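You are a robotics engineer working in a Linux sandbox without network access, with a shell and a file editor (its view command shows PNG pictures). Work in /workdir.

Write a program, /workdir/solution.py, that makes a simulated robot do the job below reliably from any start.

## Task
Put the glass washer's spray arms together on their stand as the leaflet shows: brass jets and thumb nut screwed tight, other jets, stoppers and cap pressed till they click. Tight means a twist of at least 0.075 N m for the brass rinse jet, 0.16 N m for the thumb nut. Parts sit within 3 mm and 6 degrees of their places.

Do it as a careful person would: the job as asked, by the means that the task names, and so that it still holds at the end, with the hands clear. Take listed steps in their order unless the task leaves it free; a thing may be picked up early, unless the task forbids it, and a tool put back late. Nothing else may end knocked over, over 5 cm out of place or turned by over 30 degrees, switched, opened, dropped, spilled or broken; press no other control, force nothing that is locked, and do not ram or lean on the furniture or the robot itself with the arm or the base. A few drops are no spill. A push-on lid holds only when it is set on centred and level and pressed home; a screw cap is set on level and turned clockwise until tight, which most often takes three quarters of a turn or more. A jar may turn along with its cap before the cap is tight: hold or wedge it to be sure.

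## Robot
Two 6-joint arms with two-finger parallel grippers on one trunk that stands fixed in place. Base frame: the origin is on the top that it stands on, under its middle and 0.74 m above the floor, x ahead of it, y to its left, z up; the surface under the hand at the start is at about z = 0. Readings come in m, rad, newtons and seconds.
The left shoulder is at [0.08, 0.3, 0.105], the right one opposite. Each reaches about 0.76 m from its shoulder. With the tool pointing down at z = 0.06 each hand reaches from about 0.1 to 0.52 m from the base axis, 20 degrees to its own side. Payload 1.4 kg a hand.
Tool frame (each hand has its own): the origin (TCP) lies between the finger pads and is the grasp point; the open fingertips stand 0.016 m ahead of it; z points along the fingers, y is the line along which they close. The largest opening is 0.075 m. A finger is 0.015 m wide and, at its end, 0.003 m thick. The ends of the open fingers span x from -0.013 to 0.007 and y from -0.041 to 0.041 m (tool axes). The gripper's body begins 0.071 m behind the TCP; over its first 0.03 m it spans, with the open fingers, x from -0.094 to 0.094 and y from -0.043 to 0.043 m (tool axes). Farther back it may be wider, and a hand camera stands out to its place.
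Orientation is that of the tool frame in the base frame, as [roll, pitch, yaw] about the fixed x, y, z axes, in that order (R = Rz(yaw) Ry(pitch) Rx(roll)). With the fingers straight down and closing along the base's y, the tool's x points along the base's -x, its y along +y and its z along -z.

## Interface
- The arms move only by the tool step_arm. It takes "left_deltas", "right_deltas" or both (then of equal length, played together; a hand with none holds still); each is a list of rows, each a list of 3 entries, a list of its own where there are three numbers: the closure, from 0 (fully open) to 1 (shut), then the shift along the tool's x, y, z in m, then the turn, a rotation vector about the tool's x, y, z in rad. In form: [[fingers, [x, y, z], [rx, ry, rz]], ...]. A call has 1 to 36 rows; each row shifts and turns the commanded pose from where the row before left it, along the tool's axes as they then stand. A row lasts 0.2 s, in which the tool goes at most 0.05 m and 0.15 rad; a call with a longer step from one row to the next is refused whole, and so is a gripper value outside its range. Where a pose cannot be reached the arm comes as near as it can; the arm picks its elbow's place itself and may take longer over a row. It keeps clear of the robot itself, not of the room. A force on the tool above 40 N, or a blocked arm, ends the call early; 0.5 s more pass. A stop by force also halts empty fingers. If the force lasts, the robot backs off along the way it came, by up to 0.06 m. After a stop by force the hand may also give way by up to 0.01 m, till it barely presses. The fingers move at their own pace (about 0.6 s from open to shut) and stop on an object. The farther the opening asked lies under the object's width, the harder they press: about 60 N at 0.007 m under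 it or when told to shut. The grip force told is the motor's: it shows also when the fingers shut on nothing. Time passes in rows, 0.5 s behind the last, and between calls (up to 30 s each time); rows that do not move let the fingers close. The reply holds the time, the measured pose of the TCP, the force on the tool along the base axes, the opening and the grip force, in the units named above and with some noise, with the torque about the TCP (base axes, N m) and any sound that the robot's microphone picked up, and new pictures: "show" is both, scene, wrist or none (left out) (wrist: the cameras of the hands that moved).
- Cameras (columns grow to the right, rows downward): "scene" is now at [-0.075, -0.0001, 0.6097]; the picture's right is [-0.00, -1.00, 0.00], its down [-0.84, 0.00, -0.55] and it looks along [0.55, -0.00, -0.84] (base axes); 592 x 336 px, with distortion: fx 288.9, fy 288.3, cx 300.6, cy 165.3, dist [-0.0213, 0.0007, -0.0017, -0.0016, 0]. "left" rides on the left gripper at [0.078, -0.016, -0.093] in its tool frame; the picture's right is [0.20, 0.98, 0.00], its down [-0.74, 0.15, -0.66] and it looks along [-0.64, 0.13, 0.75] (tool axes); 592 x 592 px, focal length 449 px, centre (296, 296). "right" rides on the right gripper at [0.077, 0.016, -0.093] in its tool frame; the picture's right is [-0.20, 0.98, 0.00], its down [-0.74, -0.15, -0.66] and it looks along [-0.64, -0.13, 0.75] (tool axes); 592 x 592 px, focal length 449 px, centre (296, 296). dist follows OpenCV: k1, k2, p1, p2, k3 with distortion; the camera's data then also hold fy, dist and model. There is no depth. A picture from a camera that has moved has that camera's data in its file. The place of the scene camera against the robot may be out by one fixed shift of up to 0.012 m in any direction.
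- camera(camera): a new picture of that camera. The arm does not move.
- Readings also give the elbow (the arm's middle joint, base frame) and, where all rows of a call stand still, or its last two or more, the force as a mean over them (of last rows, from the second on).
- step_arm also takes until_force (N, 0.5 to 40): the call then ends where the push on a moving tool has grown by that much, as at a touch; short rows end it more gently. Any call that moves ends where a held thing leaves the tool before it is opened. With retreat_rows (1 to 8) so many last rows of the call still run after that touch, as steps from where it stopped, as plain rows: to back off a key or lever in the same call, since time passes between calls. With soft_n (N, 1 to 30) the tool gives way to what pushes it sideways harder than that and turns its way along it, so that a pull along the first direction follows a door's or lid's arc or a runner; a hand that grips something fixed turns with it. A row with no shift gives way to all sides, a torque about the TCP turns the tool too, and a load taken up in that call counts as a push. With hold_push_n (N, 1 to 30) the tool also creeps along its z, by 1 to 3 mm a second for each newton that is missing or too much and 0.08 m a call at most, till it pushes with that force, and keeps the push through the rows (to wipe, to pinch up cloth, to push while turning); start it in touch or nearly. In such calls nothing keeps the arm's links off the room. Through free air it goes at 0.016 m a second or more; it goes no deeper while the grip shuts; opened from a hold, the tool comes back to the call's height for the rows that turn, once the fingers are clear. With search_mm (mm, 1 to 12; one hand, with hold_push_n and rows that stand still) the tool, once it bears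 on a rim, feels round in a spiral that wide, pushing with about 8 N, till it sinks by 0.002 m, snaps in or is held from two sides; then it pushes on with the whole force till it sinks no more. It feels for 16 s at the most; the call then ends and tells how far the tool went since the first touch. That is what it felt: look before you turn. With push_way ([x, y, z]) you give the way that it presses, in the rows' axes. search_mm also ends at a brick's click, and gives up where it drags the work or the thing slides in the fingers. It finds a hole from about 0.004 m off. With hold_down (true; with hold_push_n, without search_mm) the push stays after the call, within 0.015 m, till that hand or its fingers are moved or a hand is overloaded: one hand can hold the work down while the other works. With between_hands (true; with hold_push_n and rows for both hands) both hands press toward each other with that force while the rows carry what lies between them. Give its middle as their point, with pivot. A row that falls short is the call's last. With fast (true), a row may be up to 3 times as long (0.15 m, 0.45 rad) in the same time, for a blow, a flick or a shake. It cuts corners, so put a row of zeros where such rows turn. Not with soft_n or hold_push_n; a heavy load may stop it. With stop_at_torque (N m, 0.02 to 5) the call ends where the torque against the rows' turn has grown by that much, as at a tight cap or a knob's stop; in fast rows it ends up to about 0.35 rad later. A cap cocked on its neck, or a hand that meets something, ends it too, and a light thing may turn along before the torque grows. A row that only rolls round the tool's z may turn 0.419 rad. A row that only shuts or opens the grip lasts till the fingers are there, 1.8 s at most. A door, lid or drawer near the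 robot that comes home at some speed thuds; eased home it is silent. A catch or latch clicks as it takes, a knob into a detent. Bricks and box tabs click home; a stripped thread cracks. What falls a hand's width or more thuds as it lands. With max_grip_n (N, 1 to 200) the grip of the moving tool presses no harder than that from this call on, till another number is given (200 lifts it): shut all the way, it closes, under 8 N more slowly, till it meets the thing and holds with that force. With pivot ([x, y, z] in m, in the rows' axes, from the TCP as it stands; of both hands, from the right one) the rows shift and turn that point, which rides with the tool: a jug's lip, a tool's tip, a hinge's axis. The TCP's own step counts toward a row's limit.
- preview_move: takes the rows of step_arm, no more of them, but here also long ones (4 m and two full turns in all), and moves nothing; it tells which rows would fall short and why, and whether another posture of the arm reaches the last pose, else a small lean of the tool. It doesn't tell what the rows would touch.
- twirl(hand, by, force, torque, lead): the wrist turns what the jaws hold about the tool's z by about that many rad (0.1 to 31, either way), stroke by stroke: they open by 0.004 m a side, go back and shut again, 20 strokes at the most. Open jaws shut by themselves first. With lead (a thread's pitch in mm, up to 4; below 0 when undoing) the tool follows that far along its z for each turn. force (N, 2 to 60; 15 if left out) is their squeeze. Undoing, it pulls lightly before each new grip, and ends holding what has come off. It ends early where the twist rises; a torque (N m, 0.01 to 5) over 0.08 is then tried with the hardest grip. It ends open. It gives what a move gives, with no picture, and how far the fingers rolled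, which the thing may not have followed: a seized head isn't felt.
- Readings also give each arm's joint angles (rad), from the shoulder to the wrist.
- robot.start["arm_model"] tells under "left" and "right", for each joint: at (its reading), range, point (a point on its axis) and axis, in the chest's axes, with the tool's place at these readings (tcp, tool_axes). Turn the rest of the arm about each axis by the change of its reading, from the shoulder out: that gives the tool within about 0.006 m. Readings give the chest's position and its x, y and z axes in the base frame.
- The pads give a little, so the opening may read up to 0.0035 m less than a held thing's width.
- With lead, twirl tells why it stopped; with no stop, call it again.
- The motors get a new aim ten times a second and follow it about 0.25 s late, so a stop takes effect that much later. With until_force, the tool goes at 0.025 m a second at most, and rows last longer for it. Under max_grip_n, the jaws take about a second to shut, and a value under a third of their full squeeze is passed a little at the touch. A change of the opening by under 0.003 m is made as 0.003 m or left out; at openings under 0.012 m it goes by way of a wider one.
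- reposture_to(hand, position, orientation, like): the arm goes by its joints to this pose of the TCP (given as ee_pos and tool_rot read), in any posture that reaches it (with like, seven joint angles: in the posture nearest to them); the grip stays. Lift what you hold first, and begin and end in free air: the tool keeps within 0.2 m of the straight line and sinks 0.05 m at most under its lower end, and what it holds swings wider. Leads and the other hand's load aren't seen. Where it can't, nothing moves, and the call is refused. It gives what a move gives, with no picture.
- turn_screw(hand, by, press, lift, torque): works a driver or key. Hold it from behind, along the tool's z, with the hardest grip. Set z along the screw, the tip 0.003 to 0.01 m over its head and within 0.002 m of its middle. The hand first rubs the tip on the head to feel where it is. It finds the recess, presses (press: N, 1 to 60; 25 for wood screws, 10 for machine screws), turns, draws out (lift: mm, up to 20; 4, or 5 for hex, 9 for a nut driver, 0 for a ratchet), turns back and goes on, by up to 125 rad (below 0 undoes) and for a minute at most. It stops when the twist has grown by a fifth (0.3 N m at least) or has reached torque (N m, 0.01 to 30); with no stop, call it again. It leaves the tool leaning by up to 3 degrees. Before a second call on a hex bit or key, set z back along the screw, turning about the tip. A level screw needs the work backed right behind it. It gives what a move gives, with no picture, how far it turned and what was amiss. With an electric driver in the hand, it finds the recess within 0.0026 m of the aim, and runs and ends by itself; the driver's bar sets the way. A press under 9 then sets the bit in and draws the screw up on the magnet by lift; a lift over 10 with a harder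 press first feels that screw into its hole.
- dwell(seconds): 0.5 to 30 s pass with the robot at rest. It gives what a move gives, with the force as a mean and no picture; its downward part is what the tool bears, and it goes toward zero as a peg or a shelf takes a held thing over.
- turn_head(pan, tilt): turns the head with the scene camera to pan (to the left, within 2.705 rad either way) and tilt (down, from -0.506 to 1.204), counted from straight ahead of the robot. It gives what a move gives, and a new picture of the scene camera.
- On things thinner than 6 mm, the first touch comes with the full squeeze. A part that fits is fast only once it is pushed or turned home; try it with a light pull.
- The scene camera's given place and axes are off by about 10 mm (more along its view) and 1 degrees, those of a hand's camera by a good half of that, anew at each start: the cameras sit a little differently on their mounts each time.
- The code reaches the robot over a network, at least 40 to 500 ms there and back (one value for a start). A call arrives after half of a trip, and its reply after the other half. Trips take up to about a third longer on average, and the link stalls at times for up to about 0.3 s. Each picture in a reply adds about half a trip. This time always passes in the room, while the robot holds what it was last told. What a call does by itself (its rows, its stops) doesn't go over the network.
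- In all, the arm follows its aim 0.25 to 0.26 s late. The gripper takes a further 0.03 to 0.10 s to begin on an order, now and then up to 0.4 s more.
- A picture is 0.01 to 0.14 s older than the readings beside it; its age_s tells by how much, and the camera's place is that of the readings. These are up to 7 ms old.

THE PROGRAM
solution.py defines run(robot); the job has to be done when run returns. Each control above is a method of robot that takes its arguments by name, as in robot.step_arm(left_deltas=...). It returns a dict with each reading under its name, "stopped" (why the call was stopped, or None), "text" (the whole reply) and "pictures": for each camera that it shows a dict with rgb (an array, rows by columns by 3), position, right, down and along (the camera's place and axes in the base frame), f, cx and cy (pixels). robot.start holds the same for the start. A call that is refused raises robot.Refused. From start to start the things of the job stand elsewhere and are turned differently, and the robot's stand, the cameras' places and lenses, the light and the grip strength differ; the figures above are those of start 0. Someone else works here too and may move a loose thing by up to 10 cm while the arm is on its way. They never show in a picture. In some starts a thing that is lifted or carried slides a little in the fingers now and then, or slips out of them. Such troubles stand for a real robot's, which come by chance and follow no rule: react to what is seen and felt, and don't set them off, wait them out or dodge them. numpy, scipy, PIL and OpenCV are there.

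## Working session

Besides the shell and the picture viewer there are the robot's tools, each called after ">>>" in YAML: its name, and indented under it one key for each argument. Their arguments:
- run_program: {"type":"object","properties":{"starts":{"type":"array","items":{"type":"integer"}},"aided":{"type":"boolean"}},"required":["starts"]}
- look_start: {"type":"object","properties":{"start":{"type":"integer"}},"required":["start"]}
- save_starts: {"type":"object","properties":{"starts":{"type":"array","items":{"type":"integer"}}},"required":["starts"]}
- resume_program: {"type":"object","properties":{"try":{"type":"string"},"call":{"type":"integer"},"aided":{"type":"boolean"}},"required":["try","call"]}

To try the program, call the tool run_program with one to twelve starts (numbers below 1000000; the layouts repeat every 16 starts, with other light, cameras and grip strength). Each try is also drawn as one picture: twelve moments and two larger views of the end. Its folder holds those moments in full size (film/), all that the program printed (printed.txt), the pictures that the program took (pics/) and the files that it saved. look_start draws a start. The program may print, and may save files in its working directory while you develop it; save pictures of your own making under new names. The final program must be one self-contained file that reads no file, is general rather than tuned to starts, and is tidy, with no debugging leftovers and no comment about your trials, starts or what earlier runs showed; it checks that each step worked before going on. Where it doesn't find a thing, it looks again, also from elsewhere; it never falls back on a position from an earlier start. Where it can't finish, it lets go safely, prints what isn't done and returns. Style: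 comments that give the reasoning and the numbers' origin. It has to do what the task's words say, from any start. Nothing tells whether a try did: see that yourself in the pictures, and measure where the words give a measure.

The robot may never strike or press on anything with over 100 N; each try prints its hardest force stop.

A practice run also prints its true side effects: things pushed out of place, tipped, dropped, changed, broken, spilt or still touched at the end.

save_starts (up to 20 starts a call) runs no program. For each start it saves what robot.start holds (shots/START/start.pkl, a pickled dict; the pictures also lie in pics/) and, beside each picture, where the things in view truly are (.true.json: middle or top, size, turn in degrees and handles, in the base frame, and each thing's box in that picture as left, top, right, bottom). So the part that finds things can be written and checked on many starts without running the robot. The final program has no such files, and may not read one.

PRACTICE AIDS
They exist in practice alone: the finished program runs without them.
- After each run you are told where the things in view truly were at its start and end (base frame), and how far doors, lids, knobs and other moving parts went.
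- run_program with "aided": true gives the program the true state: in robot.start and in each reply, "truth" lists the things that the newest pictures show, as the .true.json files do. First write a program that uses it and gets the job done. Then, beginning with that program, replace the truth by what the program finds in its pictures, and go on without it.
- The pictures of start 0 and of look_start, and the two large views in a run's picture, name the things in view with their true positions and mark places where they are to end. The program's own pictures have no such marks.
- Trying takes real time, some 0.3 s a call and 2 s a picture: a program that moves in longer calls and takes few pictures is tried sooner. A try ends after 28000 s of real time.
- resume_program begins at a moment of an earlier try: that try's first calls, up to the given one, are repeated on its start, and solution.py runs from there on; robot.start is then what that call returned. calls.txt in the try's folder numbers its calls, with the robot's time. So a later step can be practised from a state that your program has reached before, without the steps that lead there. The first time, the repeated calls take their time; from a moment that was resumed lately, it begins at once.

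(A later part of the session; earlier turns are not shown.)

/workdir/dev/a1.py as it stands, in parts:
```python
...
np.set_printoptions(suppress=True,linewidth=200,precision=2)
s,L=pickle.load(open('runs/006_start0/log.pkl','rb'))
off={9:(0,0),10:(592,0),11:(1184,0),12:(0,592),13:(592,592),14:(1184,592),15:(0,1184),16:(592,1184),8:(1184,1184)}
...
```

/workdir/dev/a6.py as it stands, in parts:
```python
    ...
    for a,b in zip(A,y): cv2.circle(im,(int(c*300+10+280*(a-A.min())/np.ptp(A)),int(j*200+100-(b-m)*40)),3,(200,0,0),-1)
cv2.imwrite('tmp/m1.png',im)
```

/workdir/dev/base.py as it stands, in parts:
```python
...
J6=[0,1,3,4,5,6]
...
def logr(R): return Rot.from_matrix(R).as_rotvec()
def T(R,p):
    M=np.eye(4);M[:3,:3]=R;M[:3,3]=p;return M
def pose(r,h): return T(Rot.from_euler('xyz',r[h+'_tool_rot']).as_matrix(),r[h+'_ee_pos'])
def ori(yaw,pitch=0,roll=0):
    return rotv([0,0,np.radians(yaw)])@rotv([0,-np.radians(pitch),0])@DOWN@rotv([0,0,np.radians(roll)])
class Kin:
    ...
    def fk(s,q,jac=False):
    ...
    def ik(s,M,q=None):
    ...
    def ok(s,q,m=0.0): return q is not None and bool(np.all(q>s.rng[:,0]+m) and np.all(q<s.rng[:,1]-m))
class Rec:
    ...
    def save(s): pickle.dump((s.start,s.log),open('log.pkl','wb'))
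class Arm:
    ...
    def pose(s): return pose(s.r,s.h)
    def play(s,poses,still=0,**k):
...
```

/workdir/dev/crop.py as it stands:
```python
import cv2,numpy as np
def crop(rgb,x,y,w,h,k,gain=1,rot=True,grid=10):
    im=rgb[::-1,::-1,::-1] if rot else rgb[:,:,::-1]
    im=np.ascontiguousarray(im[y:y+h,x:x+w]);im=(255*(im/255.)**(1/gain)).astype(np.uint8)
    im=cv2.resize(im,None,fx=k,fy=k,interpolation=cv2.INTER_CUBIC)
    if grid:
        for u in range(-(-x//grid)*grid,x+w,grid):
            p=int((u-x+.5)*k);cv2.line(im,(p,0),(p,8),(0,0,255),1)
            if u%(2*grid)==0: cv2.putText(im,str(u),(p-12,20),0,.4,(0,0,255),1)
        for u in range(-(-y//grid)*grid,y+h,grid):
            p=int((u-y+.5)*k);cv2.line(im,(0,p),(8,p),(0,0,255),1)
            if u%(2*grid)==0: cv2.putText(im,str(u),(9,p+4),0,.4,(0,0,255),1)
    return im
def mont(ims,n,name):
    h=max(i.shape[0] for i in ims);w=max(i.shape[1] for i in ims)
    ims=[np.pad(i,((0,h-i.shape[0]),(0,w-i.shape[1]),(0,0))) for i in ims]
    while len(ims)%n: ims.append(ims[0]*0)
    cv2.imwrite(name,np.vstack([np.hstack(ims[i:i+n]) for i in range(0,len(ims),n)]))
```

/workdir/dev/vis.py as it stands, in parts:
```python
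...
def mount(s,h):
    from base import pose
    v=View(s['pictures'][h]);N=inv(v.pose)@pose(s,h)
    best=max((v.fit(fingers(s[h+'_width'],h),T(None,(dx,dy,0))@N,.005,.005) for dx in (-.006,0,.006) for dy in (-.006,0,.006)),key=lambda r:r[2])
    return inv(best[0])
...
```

```bash
cd /workdir; cat > tmp/v1.py <<'E'
import pickle,sys;sys.path.insert(0,'dev')
from crop import *
s,L=pickle.load(open('runs/006_start0/log.pkl','rb'))
ims=[]
for i,l in enumerate(L):
    p=l[2].get('pictures') or {}
    for h in p:
        if h!='scene':
            im=p[h]['rgb'][::-1,::-1,::-1].copy();cv2.putText(im,f'{i} {h}',(10,30),0,1,(0,0,255),2);ims.append(im)
print(len(ims))
mont(ims[:6],3,'tmp/m1.png');mont(ims[15:24],3,'tmp/m2.png')
E
python3 tmp/v1.py
```

```text
31
```

View /workdir/tmp/m1.png

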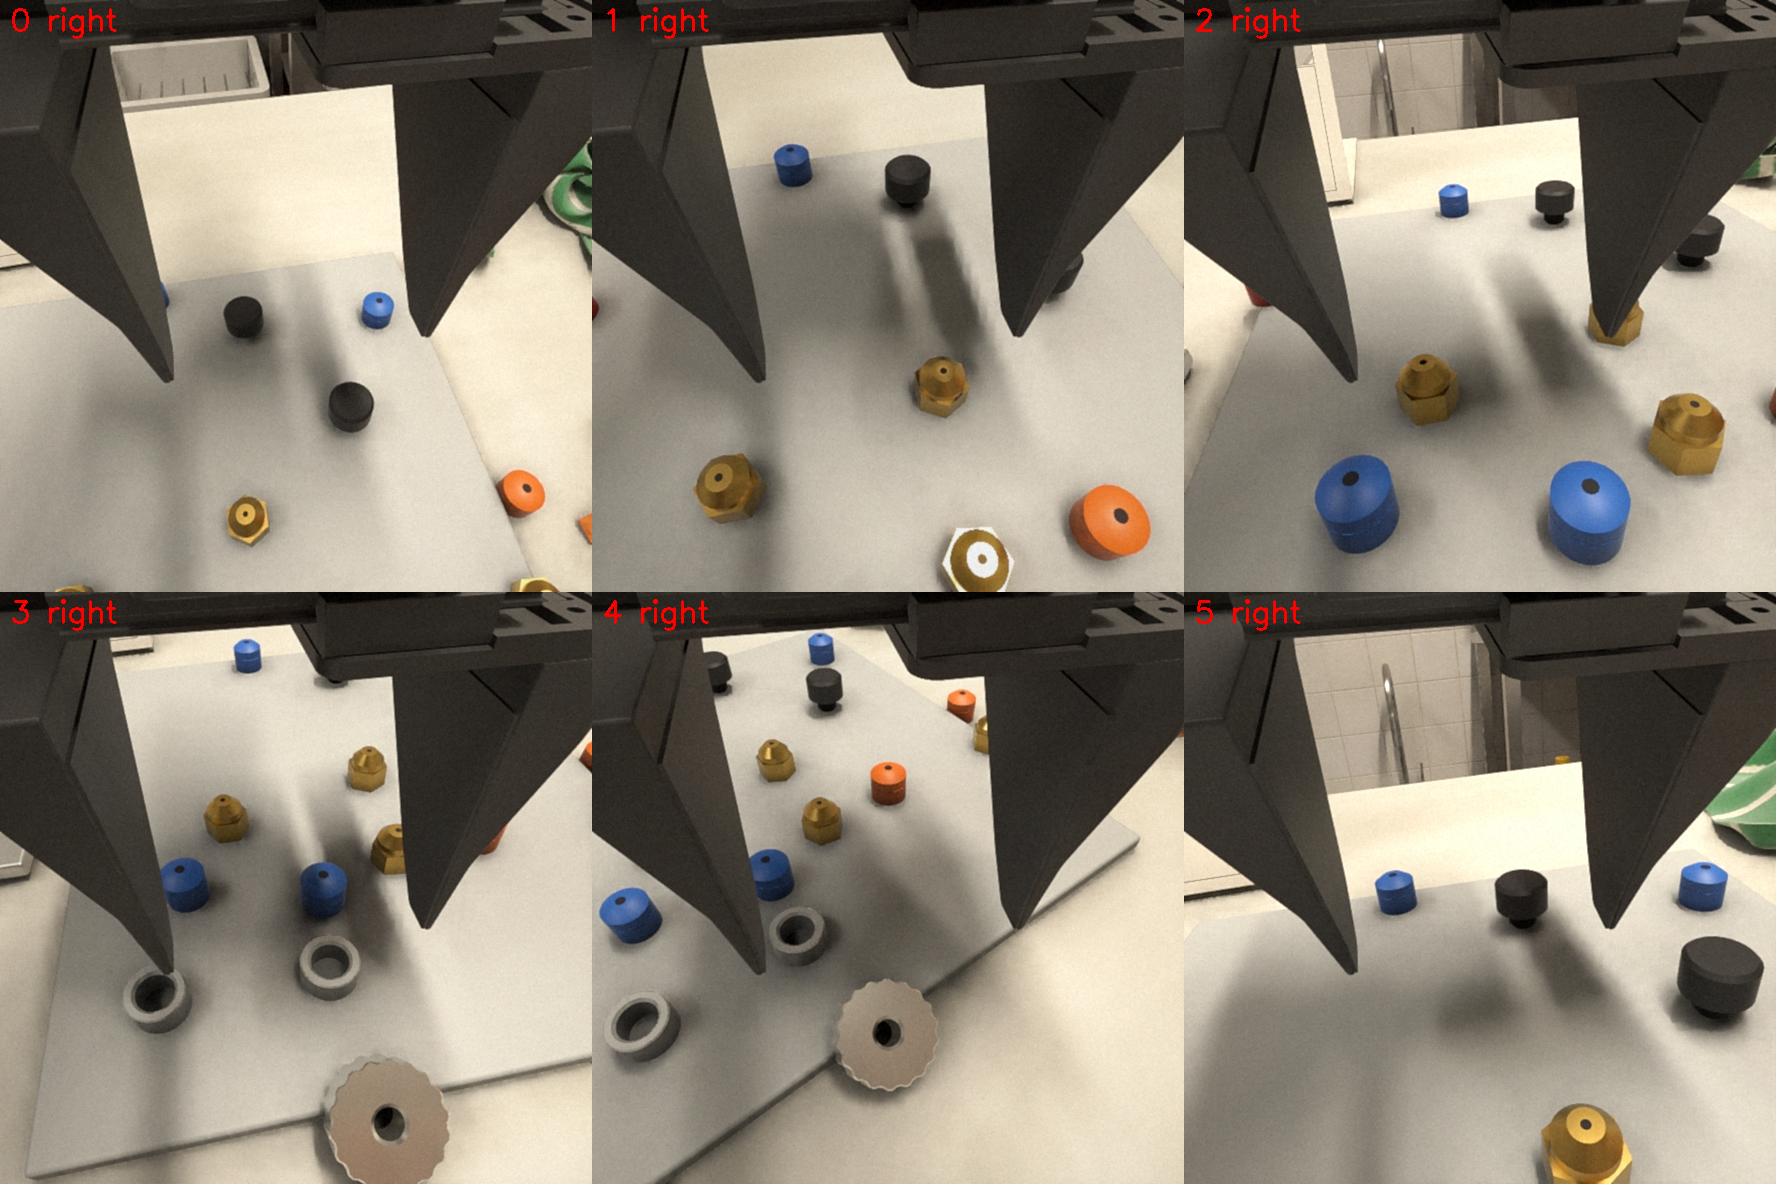

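View /workdir/tmp/m2.png

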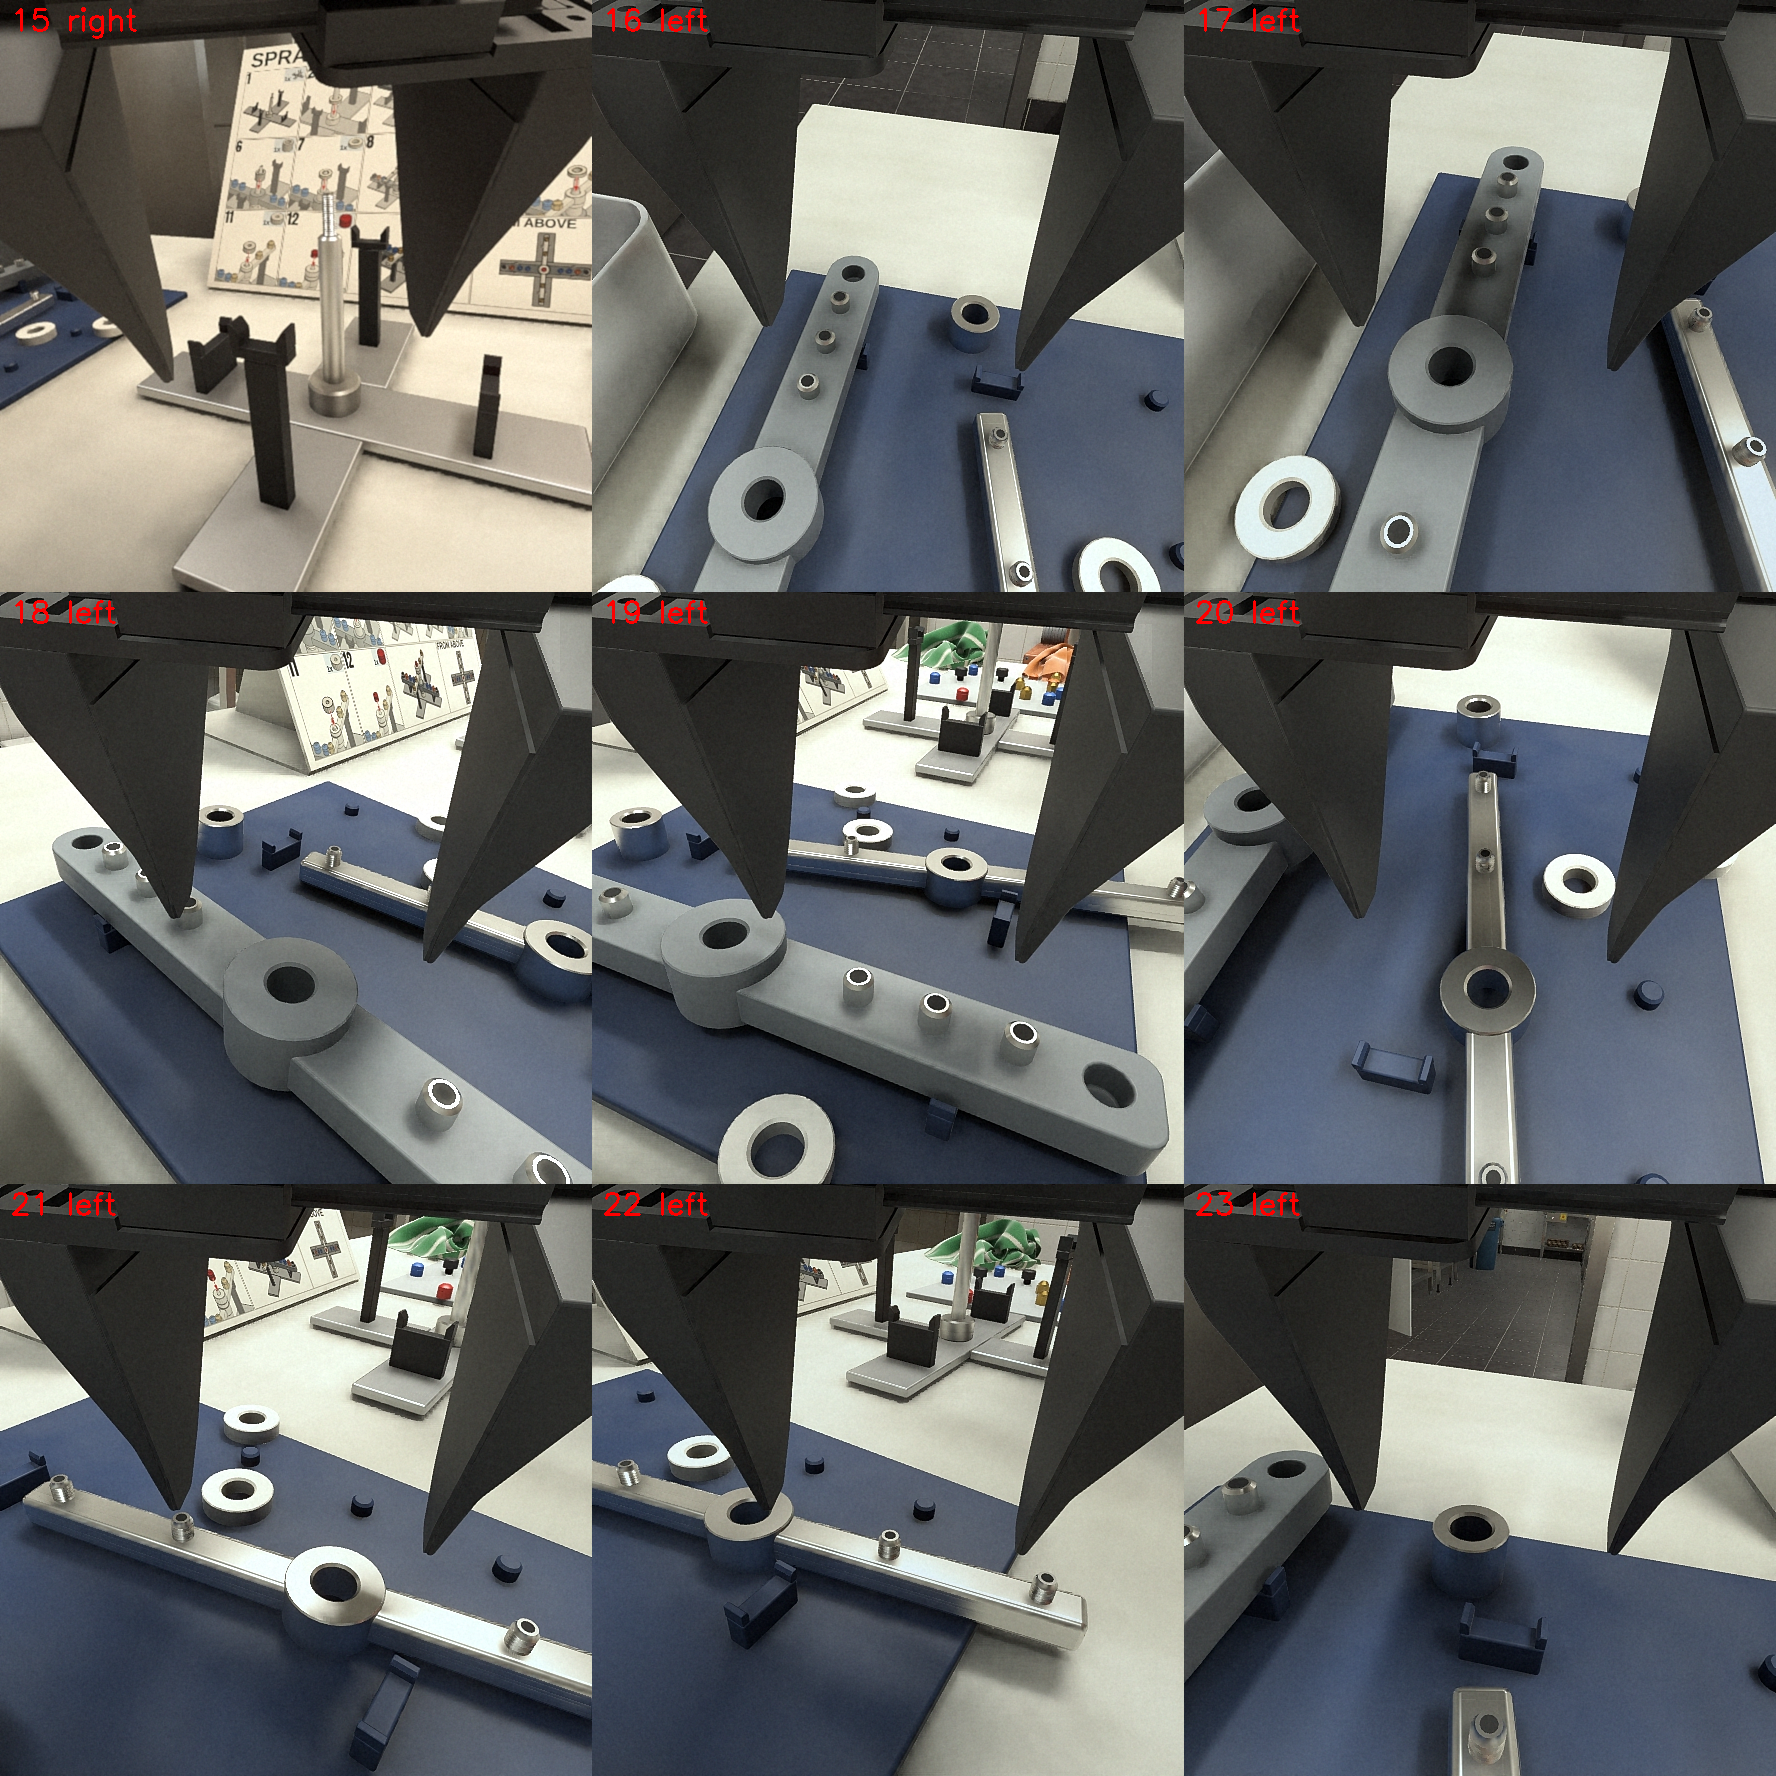

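```bash
cd /workdir; cat > tmp/k.py <<'E'
import sys;sys.path.insert(0,'dev')
from base import *
for run in ('008_start0','008_start1'):
    s,L=pickle.load(open(f'runs/{run}/log.pkl','rb'));k=Kin(s,'right')
    E=[];Tq=[];Q=[]
    for n,kw,r in L:
        if 'cmd' not in r: continue
        q=k.ik(pose(r,'right'),np.array(r['right_joint angles'])[J6]);qc=k.ik(r['cmd'],q);M,J=k.fk(q,True)
        E.append(qc-q);Tq.append(J.T@np.r_[r['right_wrist_force'],r['right_torque']]);Q.append(q)
    E=np.array(E);Tq=np.array(Tq)
    for j in range(6):
        p=np.polyfit(E[:,j],Tq[:,j],1);print(j,p,np.std(Tq[:,j]-np.polyval(p,E[:,j])).round(3),np.percentile(E[:,j],[2,10,50,90,98])*1000)
print([k for k in r]);print(r['text'])
print(s['arm_model']['right']);print(s['arm_model']['left'])
E
python3 tmp/k.py; cat runs/008_start0/printed.txt | head -30; ls runs/008_start0; nproc; free -g
```

```text
0 [-17.5242   0.0012] 0.179 [-11.725   -6.7895  -0.7327   6.5304   9.6929]
1 [18.0564  0.0981] 0.274 [-22.9188 -17.5417  -1.9877  19.0672  22.3033]
2 [-59.7887  -0.2793] 0.432 [-30.3871 -25.2525  -6.0717  12.1739  18.8893]
3 [24.7677 -0.0503] 0.487 [-31.3388 -15.0295   3.4388  18.3533  34.6025]
4 [-3.5074 -0.0138] 0.118 [-17.3512 -13.545   -2.4057  10.1724  15.123 ]
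5 [-1.4039  0.0148] 0.069 [-35.5003 -30.5382  -1.09    31.6712  40.8881]
0 [-22.95    -0.0181] 0.165 [-9.5404 -6.9689 -1.5138  5.7205  7.7936]
1 [15.2161  0.05  ] 0.234 [-19.4954 -15.705    0.7932  18.5444  23.1303]
2 [-59.7199  -0.4091] 0.393 [-29.0638 -24.8821  -8.3132  10.4759  12.9401]
3 [25.3672 -0.0567] 0.468 [-28.2387 -14.9708   2.9892  18.9246  33.3755]
4 [-1.8805 -0.013 ] 0.118 [-18.914  -13.7743  -2.4223  11.7916  15.4648]
5 [-1.5941  0.0099] 0.068 [-41.5975 -34.1728  -2.376   34.9129  41.8681]
['stopped', 'text', 'time', 'left_ee_pos', 'left_tool_rot', 'left_wrist_force', 'left_torque', 'left_width', 'left_grip_force', 'left_joint angles', 'left_elbow', 'right_ee_pos', 'right_tool_rot', 'right_wrist_force', 'right_torque', 'right_width', 'right_grip_force', 'right_joint angles', 'right_elbow', "right joints allow a turn about the tool's z of", 'chest position', 'chest axes', 'head pan, tilt', 'pictures', 'cmd', 'hand']
time: 367.3
left_ee_pos: [0.3976, 0.2944, 0.1045]
left_tool_rot: [-3.129, -0.01, -3.135]
left_wrist_force: [-0.1, -0.5, 0.5]
left_torque: [0.01, -0.01, -0.01]
left_width: 0.0751
left_grip_force: 0.1
left_joint angles: [0.009, 0.438, 0.0, 1.372, 1.342, 1.559, 0.014]
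left_elbow: [0.192, 0.2989, 0.344]
right_ee_pos: [0.3701, -0.3967, 0.1281]
right_tool_rot: [-3.14, 0.028, 2.901]
right_wrist_force: [0.5, -0.5, 0.3]
right_torque: [0.02, 0.05, -0.04]
right_width: 0.0751
right_grip_force: 0.0
right_joint angles: [-0.295, 0.349, 0.0, 1.396, 1.368, 1.573, -0.054]
right_elbow: [0.166, -0.3321, 0.3529]
right joints allow a turn about the tool's z of: [2.094, -2.094]
chest position: [0.0, -0.0, 0.1049]
chest axes: [[1.0, 0.0, 0.0], [0.0, 1.0, 0.0], [0.0, 0.0, 1.0]]
head pan, tilt: [-0.147, 0.855]
{'at': [-1.08909, 0.38781, 0.0, 1.3905, 1.36432, 1.58214, -1.07163], 'range': [[-2.58309, 3.01942], [-1.53589, 2.05949], [0.0, 0.0], [0.03491, 3.05433], [-1.53589, 1.53589], [0.03491, 3.10669], [-2.05949, 2.05949]], 'point': [[0.06, -0.3, -0.0409], [0.0693, -0.3177, 0.0], [0.0693, -0.3177, 0.0], [0.1155, -0.4062, 0.2444], [0.2323, -0.6296, 0.2527], [0.2506, -0.6646, 0.1786], [0.2319, -0.6297, 0.1434]], 'axis': [[0.0, 0.0, 1.0], [0.8862, 0.4633, 0.0], [0.0, 0.0, 0.0], [0.8862, 0.4633, 0.0], [0.8862, 0.4633, 0.0], [-0.4633, 0.8862, 0.001], [-0.0106, -0.0044, -0.9999]], 'slides': [False, False, False, False, False, False, False], 'tcp': [0.1865, -0.6295, 0.0129], 'tool_axes': [[-0.9998, 0.0175, 0.0105], [0.0175, 0.9998, -0.0046], [-0.0106, -0.0044, -0.9999]]}
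{'at': [0.00838, 0.43825, 0.0, 1.37148, 1.34198, 1.5584, 0.01449], 'range': [[-2.58309, 3.01942], [-1.53589, 2.05949], [0.0, 0.0], [0.03491, 3.05433], [-1.53589, 1.53589], [0.03491, 3.10669], [-2.05949, 2.05949]], 'point': [[0.06, 0.3, -0.0409], [0.08, 0.2998, 0.0], [0.08, 0.2998, 0.0], [0.192, 0.2989, 0.2391], [0.4442, 0.2968, 0.2394], [0.483, 0.2965, 0.165], [0.4431, 0.2964, 0.1301]], 'axis': [[0.0, 0.0, -1.0], [0.0084, 1.0, 0.0], [0.0, 0.0, 0.0], [0.0084, 1.0, 0.0], [0.0084, 1.0, 0.0], [0.9999, -0.0084, -0.0102], [0.0103, 0.0124, 0.9999]], 'slides': [False, False, False, False, False, False, False], 'tcp': [0.3978, 0.2945, -0.0004], 'tool_axes': [[-0.9999, -0.0061, 0.0104], [-0.0062, 0.9999, -0.0123], [-0.0103, -0.0124, -0.9999]]}
0 [ 1.1  8.2 -3.  -2.1  2.1  1.7  1.1 -0.3 -1.2] [ 7.8 12.8 13.2  9.4  8.3 10.5  2.5  3.2  2.8]
1 [ 1.7  2.7  4.1 -2.5  3.3  1.3 -0.3  0.1 -1.7] [1.4 2.7 4.3 4.7 3.8 3.1 0.5 0.8 1.2]
2 [ 0.8  3.4  5.8 -2.6  2.4  0.2 -0.8  0.2 -2.4] [1.2 1.4 3.4 3.3 1.7 2.2 0.7 0.3 0.9]
3 [ 0.7  1.9  5.4 -2.   2.3 -0.  -0.9  0.1 -1.9] [1.4 2.8 3.4 3.2 1.5 1.6 0.6 0.3 1.3]
4 [ 1.4 -1.1  7.  -3.3  2.9  1.3 -0.8  0.5 -1.3] [1.3 6.3 3.7 3.3 2.8 3.4 1.  0.6 1.3]
5 [ 0.8  1.1  9.  -4.4  2.8  0.4 -1.2  0.3 -2.6] [2.8 2.2 3.9 4.  1.3 1.5 0.7 0.5 1.2]
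430.4008734226227 360.0 121
calls.txt
film
film.png
log.pkl
pics
printed.txt
solution.py
2
               total        used        free      shared  buff/cache   available
Mem:               3           0           3           0           0           3
Swap:              0           0           0
```

```bash
cd /workdir; cat > tmp/t.py <<'E'
import json,glob,collections,numpy as np
al=collections.defaultdict(list)
for i in range(16):
    seen={}
    for f in glob.glob(f'shots/{i}/pics/*.true.json'):
        for t in json.load(open(f))['things']: seen[t['name'],tuple(t['centre'])]=t
    for t in seen.values(): al[t['name']].append((i,t))
for n,v in al.items():
    print(n,len(v))
    if n in('wash arm','rinse arm','spacer sleeve','spray arm stand','thumb nut','spindle cap') or len(v)<17:
        for i,t in v: print('   ',i,t['centre'],t['size'],t['yaw'],t['tilt'])
    else:
        for i,t in v:
            if t['tilt']>3: print('   ',i,t['centre'],t['size'],t['yaw'],t['tilt'],t['foot_top_z'])
E
python3 tmp/t.py
```

```text
spray arm stand 16
    0 [0.325, -0.105, 0.074] [0.29, 0.27, 0.148] -90.0 0
    1 [0.325, -0.105, 0.074] [0.29, 0.27, 0.148] -90.0 0
    2 [0.328, -0.103, 0.074] [0.29, 0.27, 0.148] -91.0 0
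    3 [0.325, -0.105, 0.074] [0.29, 0.27, 0.148] -90.0 0
    4 [0.325, -0.105, 0.074] [0.29, 0.27, 0.148] -90.0 0
    5 [0.325, -0.105, 0.074] [0.29, 0.27, 0.148] -90.0 0
    6 [0.25, -0.108, 0.074] [0.29, 0.27, 0.148] -89.0 0
    7 [0.284, -0.091, 0.074] [0.29, 0.27, 0.148] 6.0 0
    8 [0.34, -0.123, 0.074] [0.29, 0.27, 0.148] 90.0 0
    9 [0.325, -0.105, 0.074] [0.29, 0.27, 0.148] -90.0 0
    10 [0.325, -0.105, 0.074] [0.29, 0.27, 0.148] -90.0 0
    11 [0.302, -0.106, 0.074] [0.29, 0.27, 0.148] -87.0 0
    12 [0.333, -0.152, 0.074] [0.29, 0.27, 0.148] -90.0 0
    13 [0.325, -0.105, 0.074] [0.29, 0.27, 0.148] -90.0 0
    14 [0.325, -0.105, 0.074] [0.29, 0.27, 0.148] -90.0 0
    15 [0.325, -0.105, 0.074] [0.29, 0.27, 0.148] -90.0 0
bearing ring 48
    1 [0.163, 0.251, 0.009] [0.032, 0.032, 0.009] -49.0 17 [-0.002, 0.02]
    2 [0.357, 0.125, 0.011] [0.032, 0.032, 0.009] -169.0 26 [-0.002, 0.024]
    6 [0.347, 0.126, 0.011] [0.032, 0.032, 0.009] -31.0 25 [-0.003, 0.024]
    11 [0.211, 0.111, 0.009] [0.032, 0.032, 0.009] -17.0 16 [-0.001, 0.019]
spacer sleeve 16
    0 [0.447, 0.262, 0.019] [0.027, 0.027, 0.022] -85.0 0
    1 [0.434, 0.199, 0.019] [0.027, 0.027, 0.022] -104.0 0
    2 [0.456, 0.149, 0.019] [0.027, 0.027, 0.022] 3.0 0
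    3 [0.45, 0.187, 0.019] [0.027, 0.027, 0.022] -8.0 0
    4 [0.433, 0.145, 0.019] [0.027, 0.027, 0.022] -38.0 0
    5 [0.339, 0.372, 0.019] [0.027, 0.027, 0.022] 8.0 0
    6 [0.18, 0.17, 0.019] [0.027, 0.027, 0.022] 21.0 0
    7 [0.375, 0.166, 0.019] [0.027, 0.027, 0.022] -96.0 0
    8 [0.406, 0.344, 0.016] [0.027, 0.027, 0.022] 103.0 28
    9 [0.45, 0.104, 0.013] [0.027, 0.027, 0.022] 6.0 90
    10 [0.401, 0.165, 0.019] [0.027, 0.027, 0.022] 20.0 0
    11 [0.434, 0.188, 0.019] [0.027, 0.027, 0.022] -155.0 0
    12 [0.465, 0.086, 0.019] [0.027, 0.027, 0.022] 27.0 0
    13 [0.421, 0.139, 0.019] [0.027, 0.027, 0.022] 180.0 0
    14 [0.421, 0.111, 0.011] [0.027, 0.027, 0.022] -172.0 0
    15 [0.334, 0.393, 0.016] [0.027, 0.027, 0.022] 5.0 29
wash arm 16
    0 [0.325, 0.335, 0.032] [0.29, 0.042, 0.027] 0.0 0
    1 [0.325, 0.335, 0.032] [0.29, 0.042, 0.027] 0.0 0
    2 [0.336, 0.341, 0.032] [0.29, 0.042, 0.027] -3.0 0
    3 [0.325, 0.335, 0.032] [0.29, 0.042, 0.027] 0.0 0
    4 [0.317, 0.339, 0.032] [0.29, 0.042, 0.027] -1.0 0
    5 [0.37, 0.279, 0.022] [0.29, 0.042, 0.027] 176.0 0
    6 [0.312, 0.34, 0.032] [0.29, 0.042, 0.027] 2.0 0
    7 [0.325, 0.335, 0.032] [0.29, 0.042, 0.027] 0.0 0
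    8 [0.325, 0.285, 0.032] [0.29, 0.042, 0.027] 0.0 0
    9 [0.326, 0.338, 0.032] [0.29, 0.042, 0.027] 1.0 0
    10 [0.325, 0.335, 0.032] [0.29, 0.042, 0.027] 0.0 0
    11 [0.325, 0.335, 0.032] [0.29, 0.042, 0.027] 0.0 0
    12 [0.325, 0.285, 0.032] [0.29, 0.042, 0.027] 0.0 0
    13 [0.325, 0.335, 0.032] [0.29, 0.042, 0.027] 0.0 0
    14 [0.325, 0.335, 0.032] [0.29, 0.042, 0.027] 0.0 0
    15 [0.325, 0.335, 0.032] [0.29, 0.042, 0.027] 0.0 0
rinse arm 16
    0 [0.268, 0.22, 0.021] [0.034, 0.256, 0.025] 103.0 0
    1 [0.325, 0.245, 0.031] [0.034, 0.256, 0.025] -90.0 0
    2 [0.331, 0.251, 0.031] [0.034, 0.256, 0.025] -93.0 0
    3 [0.278, 0.209, 0.023] [0.034, 0.256, 0.025] -53.0 2
    4 [0.315, 0.249, 0.031] [0.034, 0.256, 0.025] -91.0 0
    5 [0.261, 0.164, 0.024] [0.034, 0.256, 0.025] -72.0 11
    6 [0.315, 0.25, 0.031] [0.034, 0.256, 0.025] -88.0 0
    7 [0.325, 0.245, 0.031] [0.034, 0.256, 0.025] -90.0 0
    8 [0.325, 0.195, 0.031] [0.034, 0.256, 0.025] -90.0 0
    9 [0.259, 0.202, 0.021] [0.034, 0.256, 0.025] 54.0 0
    10 [0.259, 0.198, 0.029] [0.034, 0.256, 0.025] 54.0 5
    11 [0.248, 0.177, 0.021] [0.034, 0.256, 0.025] 84.0 2
    12 [0.325, 0.195, 0.031] [0.034, 0.256, 0.025] -90.0 0
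    13 [0.267, 0.197, 0.022] [0.034, 0.256, 0.025] 69.0 2
    14 [0.325, 0.245, 0.031] [0.034, 0.256, 0.025] -90.0 0
    15 [0.325, 0.245, 0.031] [0.034, 0.256, 0.025] -90.0 0
drive jet 31
    4 [0.496, -0.381, 0.009] [0.018, 0.018, 0.017] 78.0 90 [-0.004, 0.021]
    6 [0.436, -0.544, 0.009] [0.018, 0.018, 0.017] -179.0 90 [-0.002, 0.02]
    13 [0.528, -0.311, 0.009] [0.018, 0.018, 0.017] 92.0 90 [-0.004, 0.022]
wash jet 60
    3 [0.526, -0.465, 0.009] [0.018, 0.018, 0.017] -88.0 90 [-0.001, 0.019]
    4 [0.318, -0.569, 0.009] [0.018, 0.018, 0.017] 155.0 180 [0.0, 0.017]
    4 [0.502, -0.481, 0.009] [0.018, 0.018, 0.017] 93.0 180 [0.0, 0.017]
    6 [0.33, -0.564, 0.009] [0.018, 0.018, 0.017] -166.0 180 [0.0, 0.017]
    9 [0.49, -0.31, 0.009] [0.018, 0.018, 0.017] 99.0 90 [-0.002, 0.02]
    12 [0.503, -0.497, 0.009] [0.018, 0.018, 0.017] 43.0 180 [0.0, 0.017]
end stopper 25
    3 [0.155, -0.325, 0.011] [0.022, 0.021, 0.022] 80.0 90 [-0.004, 0.025]
    8 [0.128, -0.568, 0.011] [0.022, 0.021, 0.022] -63.0 180 [0.0, 0.022]
    14 [0.125, -0.484, 0.011] [0.022, 0.021, 0.022] 39.0 180 [0.0, 0.022]
brass rinse jet 28
```

```bash
cd /workdir; cat > tmp/t2.py <<'E'
import pickle
s,L=pickle.load(open('runs/006_start0/log.pkl','rb'))
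seen={}
for i,l in enumerate(L):
    t=l[2].get('truth')
    if not t: continue
    if i==1: print(type(t), str(t)[:600])
    for x in (t if isinstance(t,list) else t['things']):
        seen[x['name'],tuple(x['centre'])]=x
for k in sorted(seen): print({a:b for a,b in seen[k].items() if a not in('box','boxes')})
E
python3 tmp/t2.py; cat runs/006_start0/calls.txt | cut -c1-100 | head -5
```

```text
<class 'list'> [{'name': 'spray arm stand', 'centre': [0.325, -0.105, 0.074], 'size': [0.29, 0.27, 0.148], 'yaw': -90.0, 'tilt': 0, 'foot_top_z': [0.0, 0.148]}, {'name': 'bearing ring', 'centre': [0.277, 0.379, 0.013], 'size': [0.032, 0.032, 0.009], 'yaw': -76.0, 'tilt': 0, 'foot_top_z': [0.008, 0.017]}, {'name': 'bearing ring', 'centre': [0.333, 0.191, 0.013], 'size': [0.032, 0.032, 0.009], 'yaw': 28.0, 'tilt': 0, 'foot_top_z': [0.008, 0.017]}, {'name': 'bearing ring', 'centre': [0.369, 0.134, 0.013], 'size': [0.032, 0.032, 0.009], 'yaw': 164.0, 'tilt': 0, 'foot_top_z': [0.008, 0.017]}, {'name': 'spacer sle
{'name': 'bearing ring', 'centre': [0.277, 0.379, 0.013], 'size': [0.032, 0.032, 0.009], 'yaw': -76.0, 'tilt': 0, 'foot_top_z': [0.008, 0.017]}
{'name': 'bearing ring', 'centre': [0.333, 0.191, 0.013], 'size': [0.032, 0.032, 0.009], 'yaw': 28.0, 'tilt': 0, 'foot_top_z': [0.008, 0.017]}
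{'name': 'bearing ring', 'centre': [0.369, 0.134, 0.013], 'size': [0.032, 0.032, 0.009], 'yaw': 164.0, 'tilt': 0, 'foot_top_z': [0.008, 0.017]}
{'name': 'brass rinse jet', 'centre': [0.269, -0.41, 0.017], 'size': [0.017, 0.02, 0.018], 'yaw': -9.0, 'tilt': 0, 'foot_top_z': [0.008, 0.026]}
{'name': 'brass rinse jet', 'centre': [0.303, -0.341, 0.017], 'size': [0.017, 0.02, 0.018], 'yaw': -180.0, 'tilt': 0, 'foot_top_z': [0.008, 0.026]}
{'name': 'brass rinse jet', 'centre': [0.324, -0.414, 0.017], 'size': [0.017, 0.02, 0.018], 'yaw': 30.0, 'tilt': 0, 'foot_top_z': [0.008, 0.026]}
{'name': 'drive jet', 'centre': [0.272, -0.451, 0.017], 'size': [0.018, 0.018, 0.017], 'yaw': -96.0, 'tilt': 0, 'foot_top_z': [0.008, 0.025]}
{'name': 'drive jet', 'centre': [0.314, -0.539, 0.009], 'size': [0.018, 0.018, 0.017], 'yaw': 84.0, 'tilt': 0, 'foot_top_z': [0.0, 0.017]}
{'name': 'end stopper', 'centre': [0.364, -0.47, 0.019], 'size': [0.022, 0.021, 0.022], 'yaw': -178.0, 'tilt': 0, 'foot_top_z': [0.008, 0.03]}
{'name': 'end stopper', 'centre': [0.428, -0.424, 0.019], 'size': [0.022, 0.021, 0.022], 'yaw': 156.0, 'tilt': 0, 'foot_top_z': [0.008, 0.03]}
{'name': 'rinse arm', 'centre': [0.268, 0.22, 0.021], 'size': [0.034, 0.256, 0.025], 'yaw': 103.0, 'tilt': 0, 'foot_top_z': [0.008, 0.033]}
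{'name': 'spacer sleeve', 'centre': [0.447, 0.262, 0.019], 'size': [0.027, 0.027, 0.022], 'yaw': -85.0, 'tilt': 0, 'foot_top_z': [0.008, 0.03]}
{'name': 'spray arm stand', 'centre': [0.325, -0.105, 0.074], 'size': [0.29, 0.27, 0.148], 'yaw': -90.0, 'tilt': 0, 'foot_top_z': [0.0, 0.148]}
{'name': 'wash arm', 'centre': [0.325, 0.335, 0.032], 'size': [0.29, 0.042, 0.027], 'yaw': 0.0, 'tilt': 0, 'foot_top_z': [0.018, 0.045]}
{'name': 'wash jet', 'centre': [0.253, -0.375, 0.017], 'size': [0.018, 0.018, 0.017], 'yaw': 70.0, 'tilt': 0, 'foot_top_z': [0.008, 0.025]}
{'name': 'wash jet', 'centre': [0.267, -0.321, 0.017], 'size': [0.018, 0.018, 0.017], 'yaw': 116.0, 'tilt': 0, 'foot_top_z': [0.008, 0.025]}
{'name': 'wash jet', 'centre': [0.423, -0.502, 0.017], 'size': [0.018, 0.018, 0.017], 'yaw': 110.0, 'tilt': 0, 'foot_top_z': [0.008, 0.025]}
{'name': 'wash jet', 'centre': [0.459, -0.37, 0.017], 'size': [0.018, 0.018, 0.017], 'yaw': -27.0, 'tilt': 0, 'foot_top_z': [0.008, 0.025]}
1 2.6 s step_arm
2 4.7 s step_arm
3 6.7 s step_arm
4 8.7 s step_arm
5 10.4 s step_arm
```

```bash
cd /workdir; cat > tmp/v2.py <<'E'
import sys;sys.path.insert(0,'dev')
from crop import *
ims=[cv2.imread(f'shots/{i}/pics/000_scene.png') for i in (1,3,5,6,7,8,9,12,14)]
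mont(ims,3,'tmp/m1.png')
E
python3 tmp/v2.py
```

```text
(no output)
```

View /workdir/tmp/m1.png

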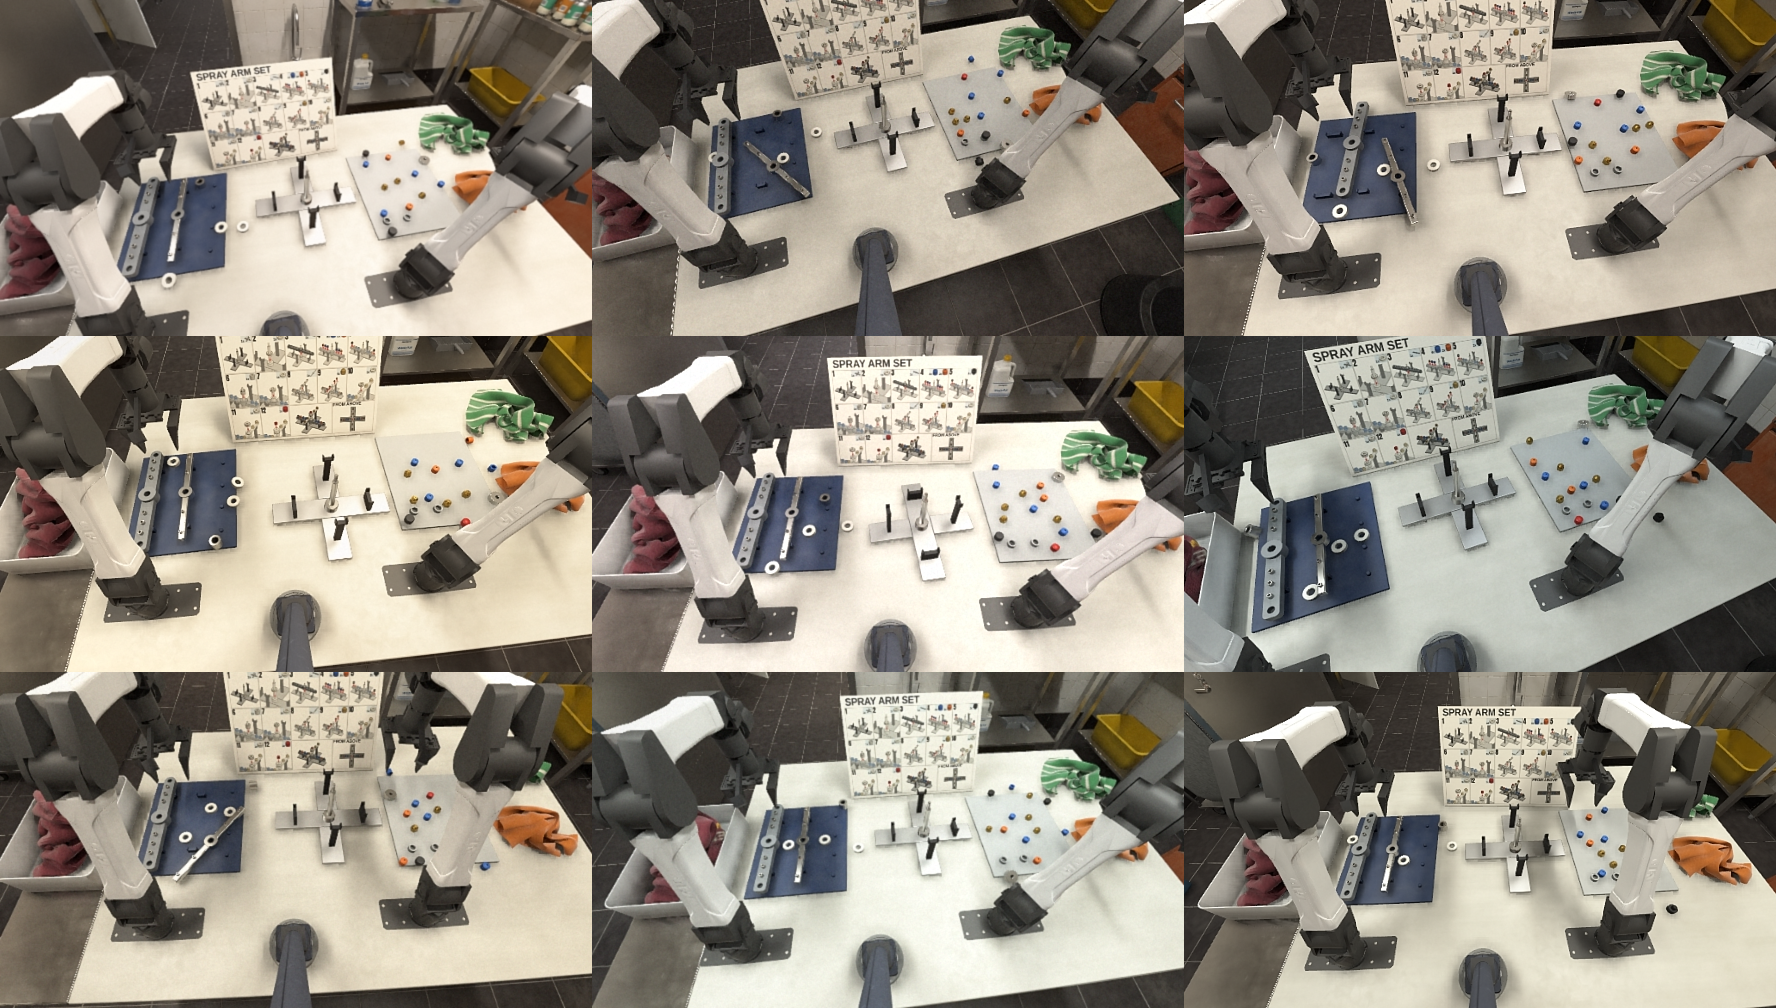

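```bash
cd /workdir; cat > solution.py <<'E'
import sys,time; sys.path.insert(0,'/workdir/dev')
from base import *
def run(robot):
    robot=Rec(robot);t0=time.time()
    try: go(robot)
    finally: robot.save();print('real',t0%1e4,time.time()%1e4)
def path(a,M):
    q0=a.k.ik(a.cmd,a.q);q1=a.k.ik(M)
    if not a.k.ok(q1,0.01): return None
    n=1
    while True:
        P=[a.k.fk(q0+(q1-q0)*i/n) for i in range(n+1)]
        if all(np.linalg.norm(x[:3,3]-y[:3,3])<.04 and np.linalg.norm(logr(x[:3,:3].T@y[:3,:3]))<.13 for x,y in zip(P,P[1:])): break
        n+=1
    rows=[[0,(np.linalg.inv(x)@y)[:3,3].tolist(),logr(x[:3,:3].T@y[:3,:3]).tolist()] for x,y in zip(P,P[1:])]
    t=a.robot.robot.preview_move(**{a.h+'_deltas':rows[:36]})['text']
    if 'every row is in reach' not in t: print('short',M[:3,3],t[:200]);return None
    return P[1:]
def goto(a,M,show='wrist'):
    P=path(a,M)
    if P is None: return False
    a.play(P,show=show);return True
def go(robot):
    robot.turn_head(pan=2.6,tilt=-.3)
    seen={}
    for h,sg,V in (('right',-1,[(-60,.36,0),(-60,.25,0),(-50,.21,100),(-30,.25,0),(0,.25,0),(0,.38,0),(-30,.38,0)]),('left',1,[(5,.38,0),(5,.25,0),(-25,.25,0),(-45,.22,90),(-55,.27,0),(-25,.36,0)])):
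        a=Arm(robot,h);b=np.array([.06,.3*sg,0]);seen={}
        for az,r,ro in V:
            p=b+[r*np.cos(np.radians(az)),r*np.sin(np.radians(az)),.14]
            if not goto(a,T(ori(az+ro,2),p)): print('no',h,az,r,ro);continue
            for t in a.r.get('truth') or []: seen[t['name'],tuple(t['centre'])]=t
        for t in seen.values():
            c=np.array(t['centre'])
            if (c[1]>-.15)!=(h=='left') or 'arm' in t['name'] or 'stand' in t['name'] or 'leaf' in t['name'] or c[2]>.04: continue
            if t['tilt']>3 or t['name'] in('thumb nut','spindle cap','spacer sleeve'):
                d=c-b;az=np.degrees(np.arctan2(d[1],d[0]));r=np.hypot(*d[:2])
                for ro,pt in ((0,0),(0,15),(60,0),(-60,0),(100,0),(-100,0)):
                    R=ori(az+ro,pt);M=T(R,c+R@[.015,0,-.05])
                    if h=='left' and c[1]>.33: M=T(R,c+R@[.015,0,-.09])
                    U=T(R,[*M[:2,3],.13])
                    if r<.2 and abs(ro)<90: continue
                    if a.k.ok(a.k.ik(M),.02) and goto(a,U,'none'):
                        if goto(a,M): goto(a,U,'none');break
        goto(a,T(ori(sg*80,5),b+[.05,sg*.3,.17]) if h=='right' else T(ori(0,5),b+[.3,0,.15]))
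E
```

```text
(no output)
```

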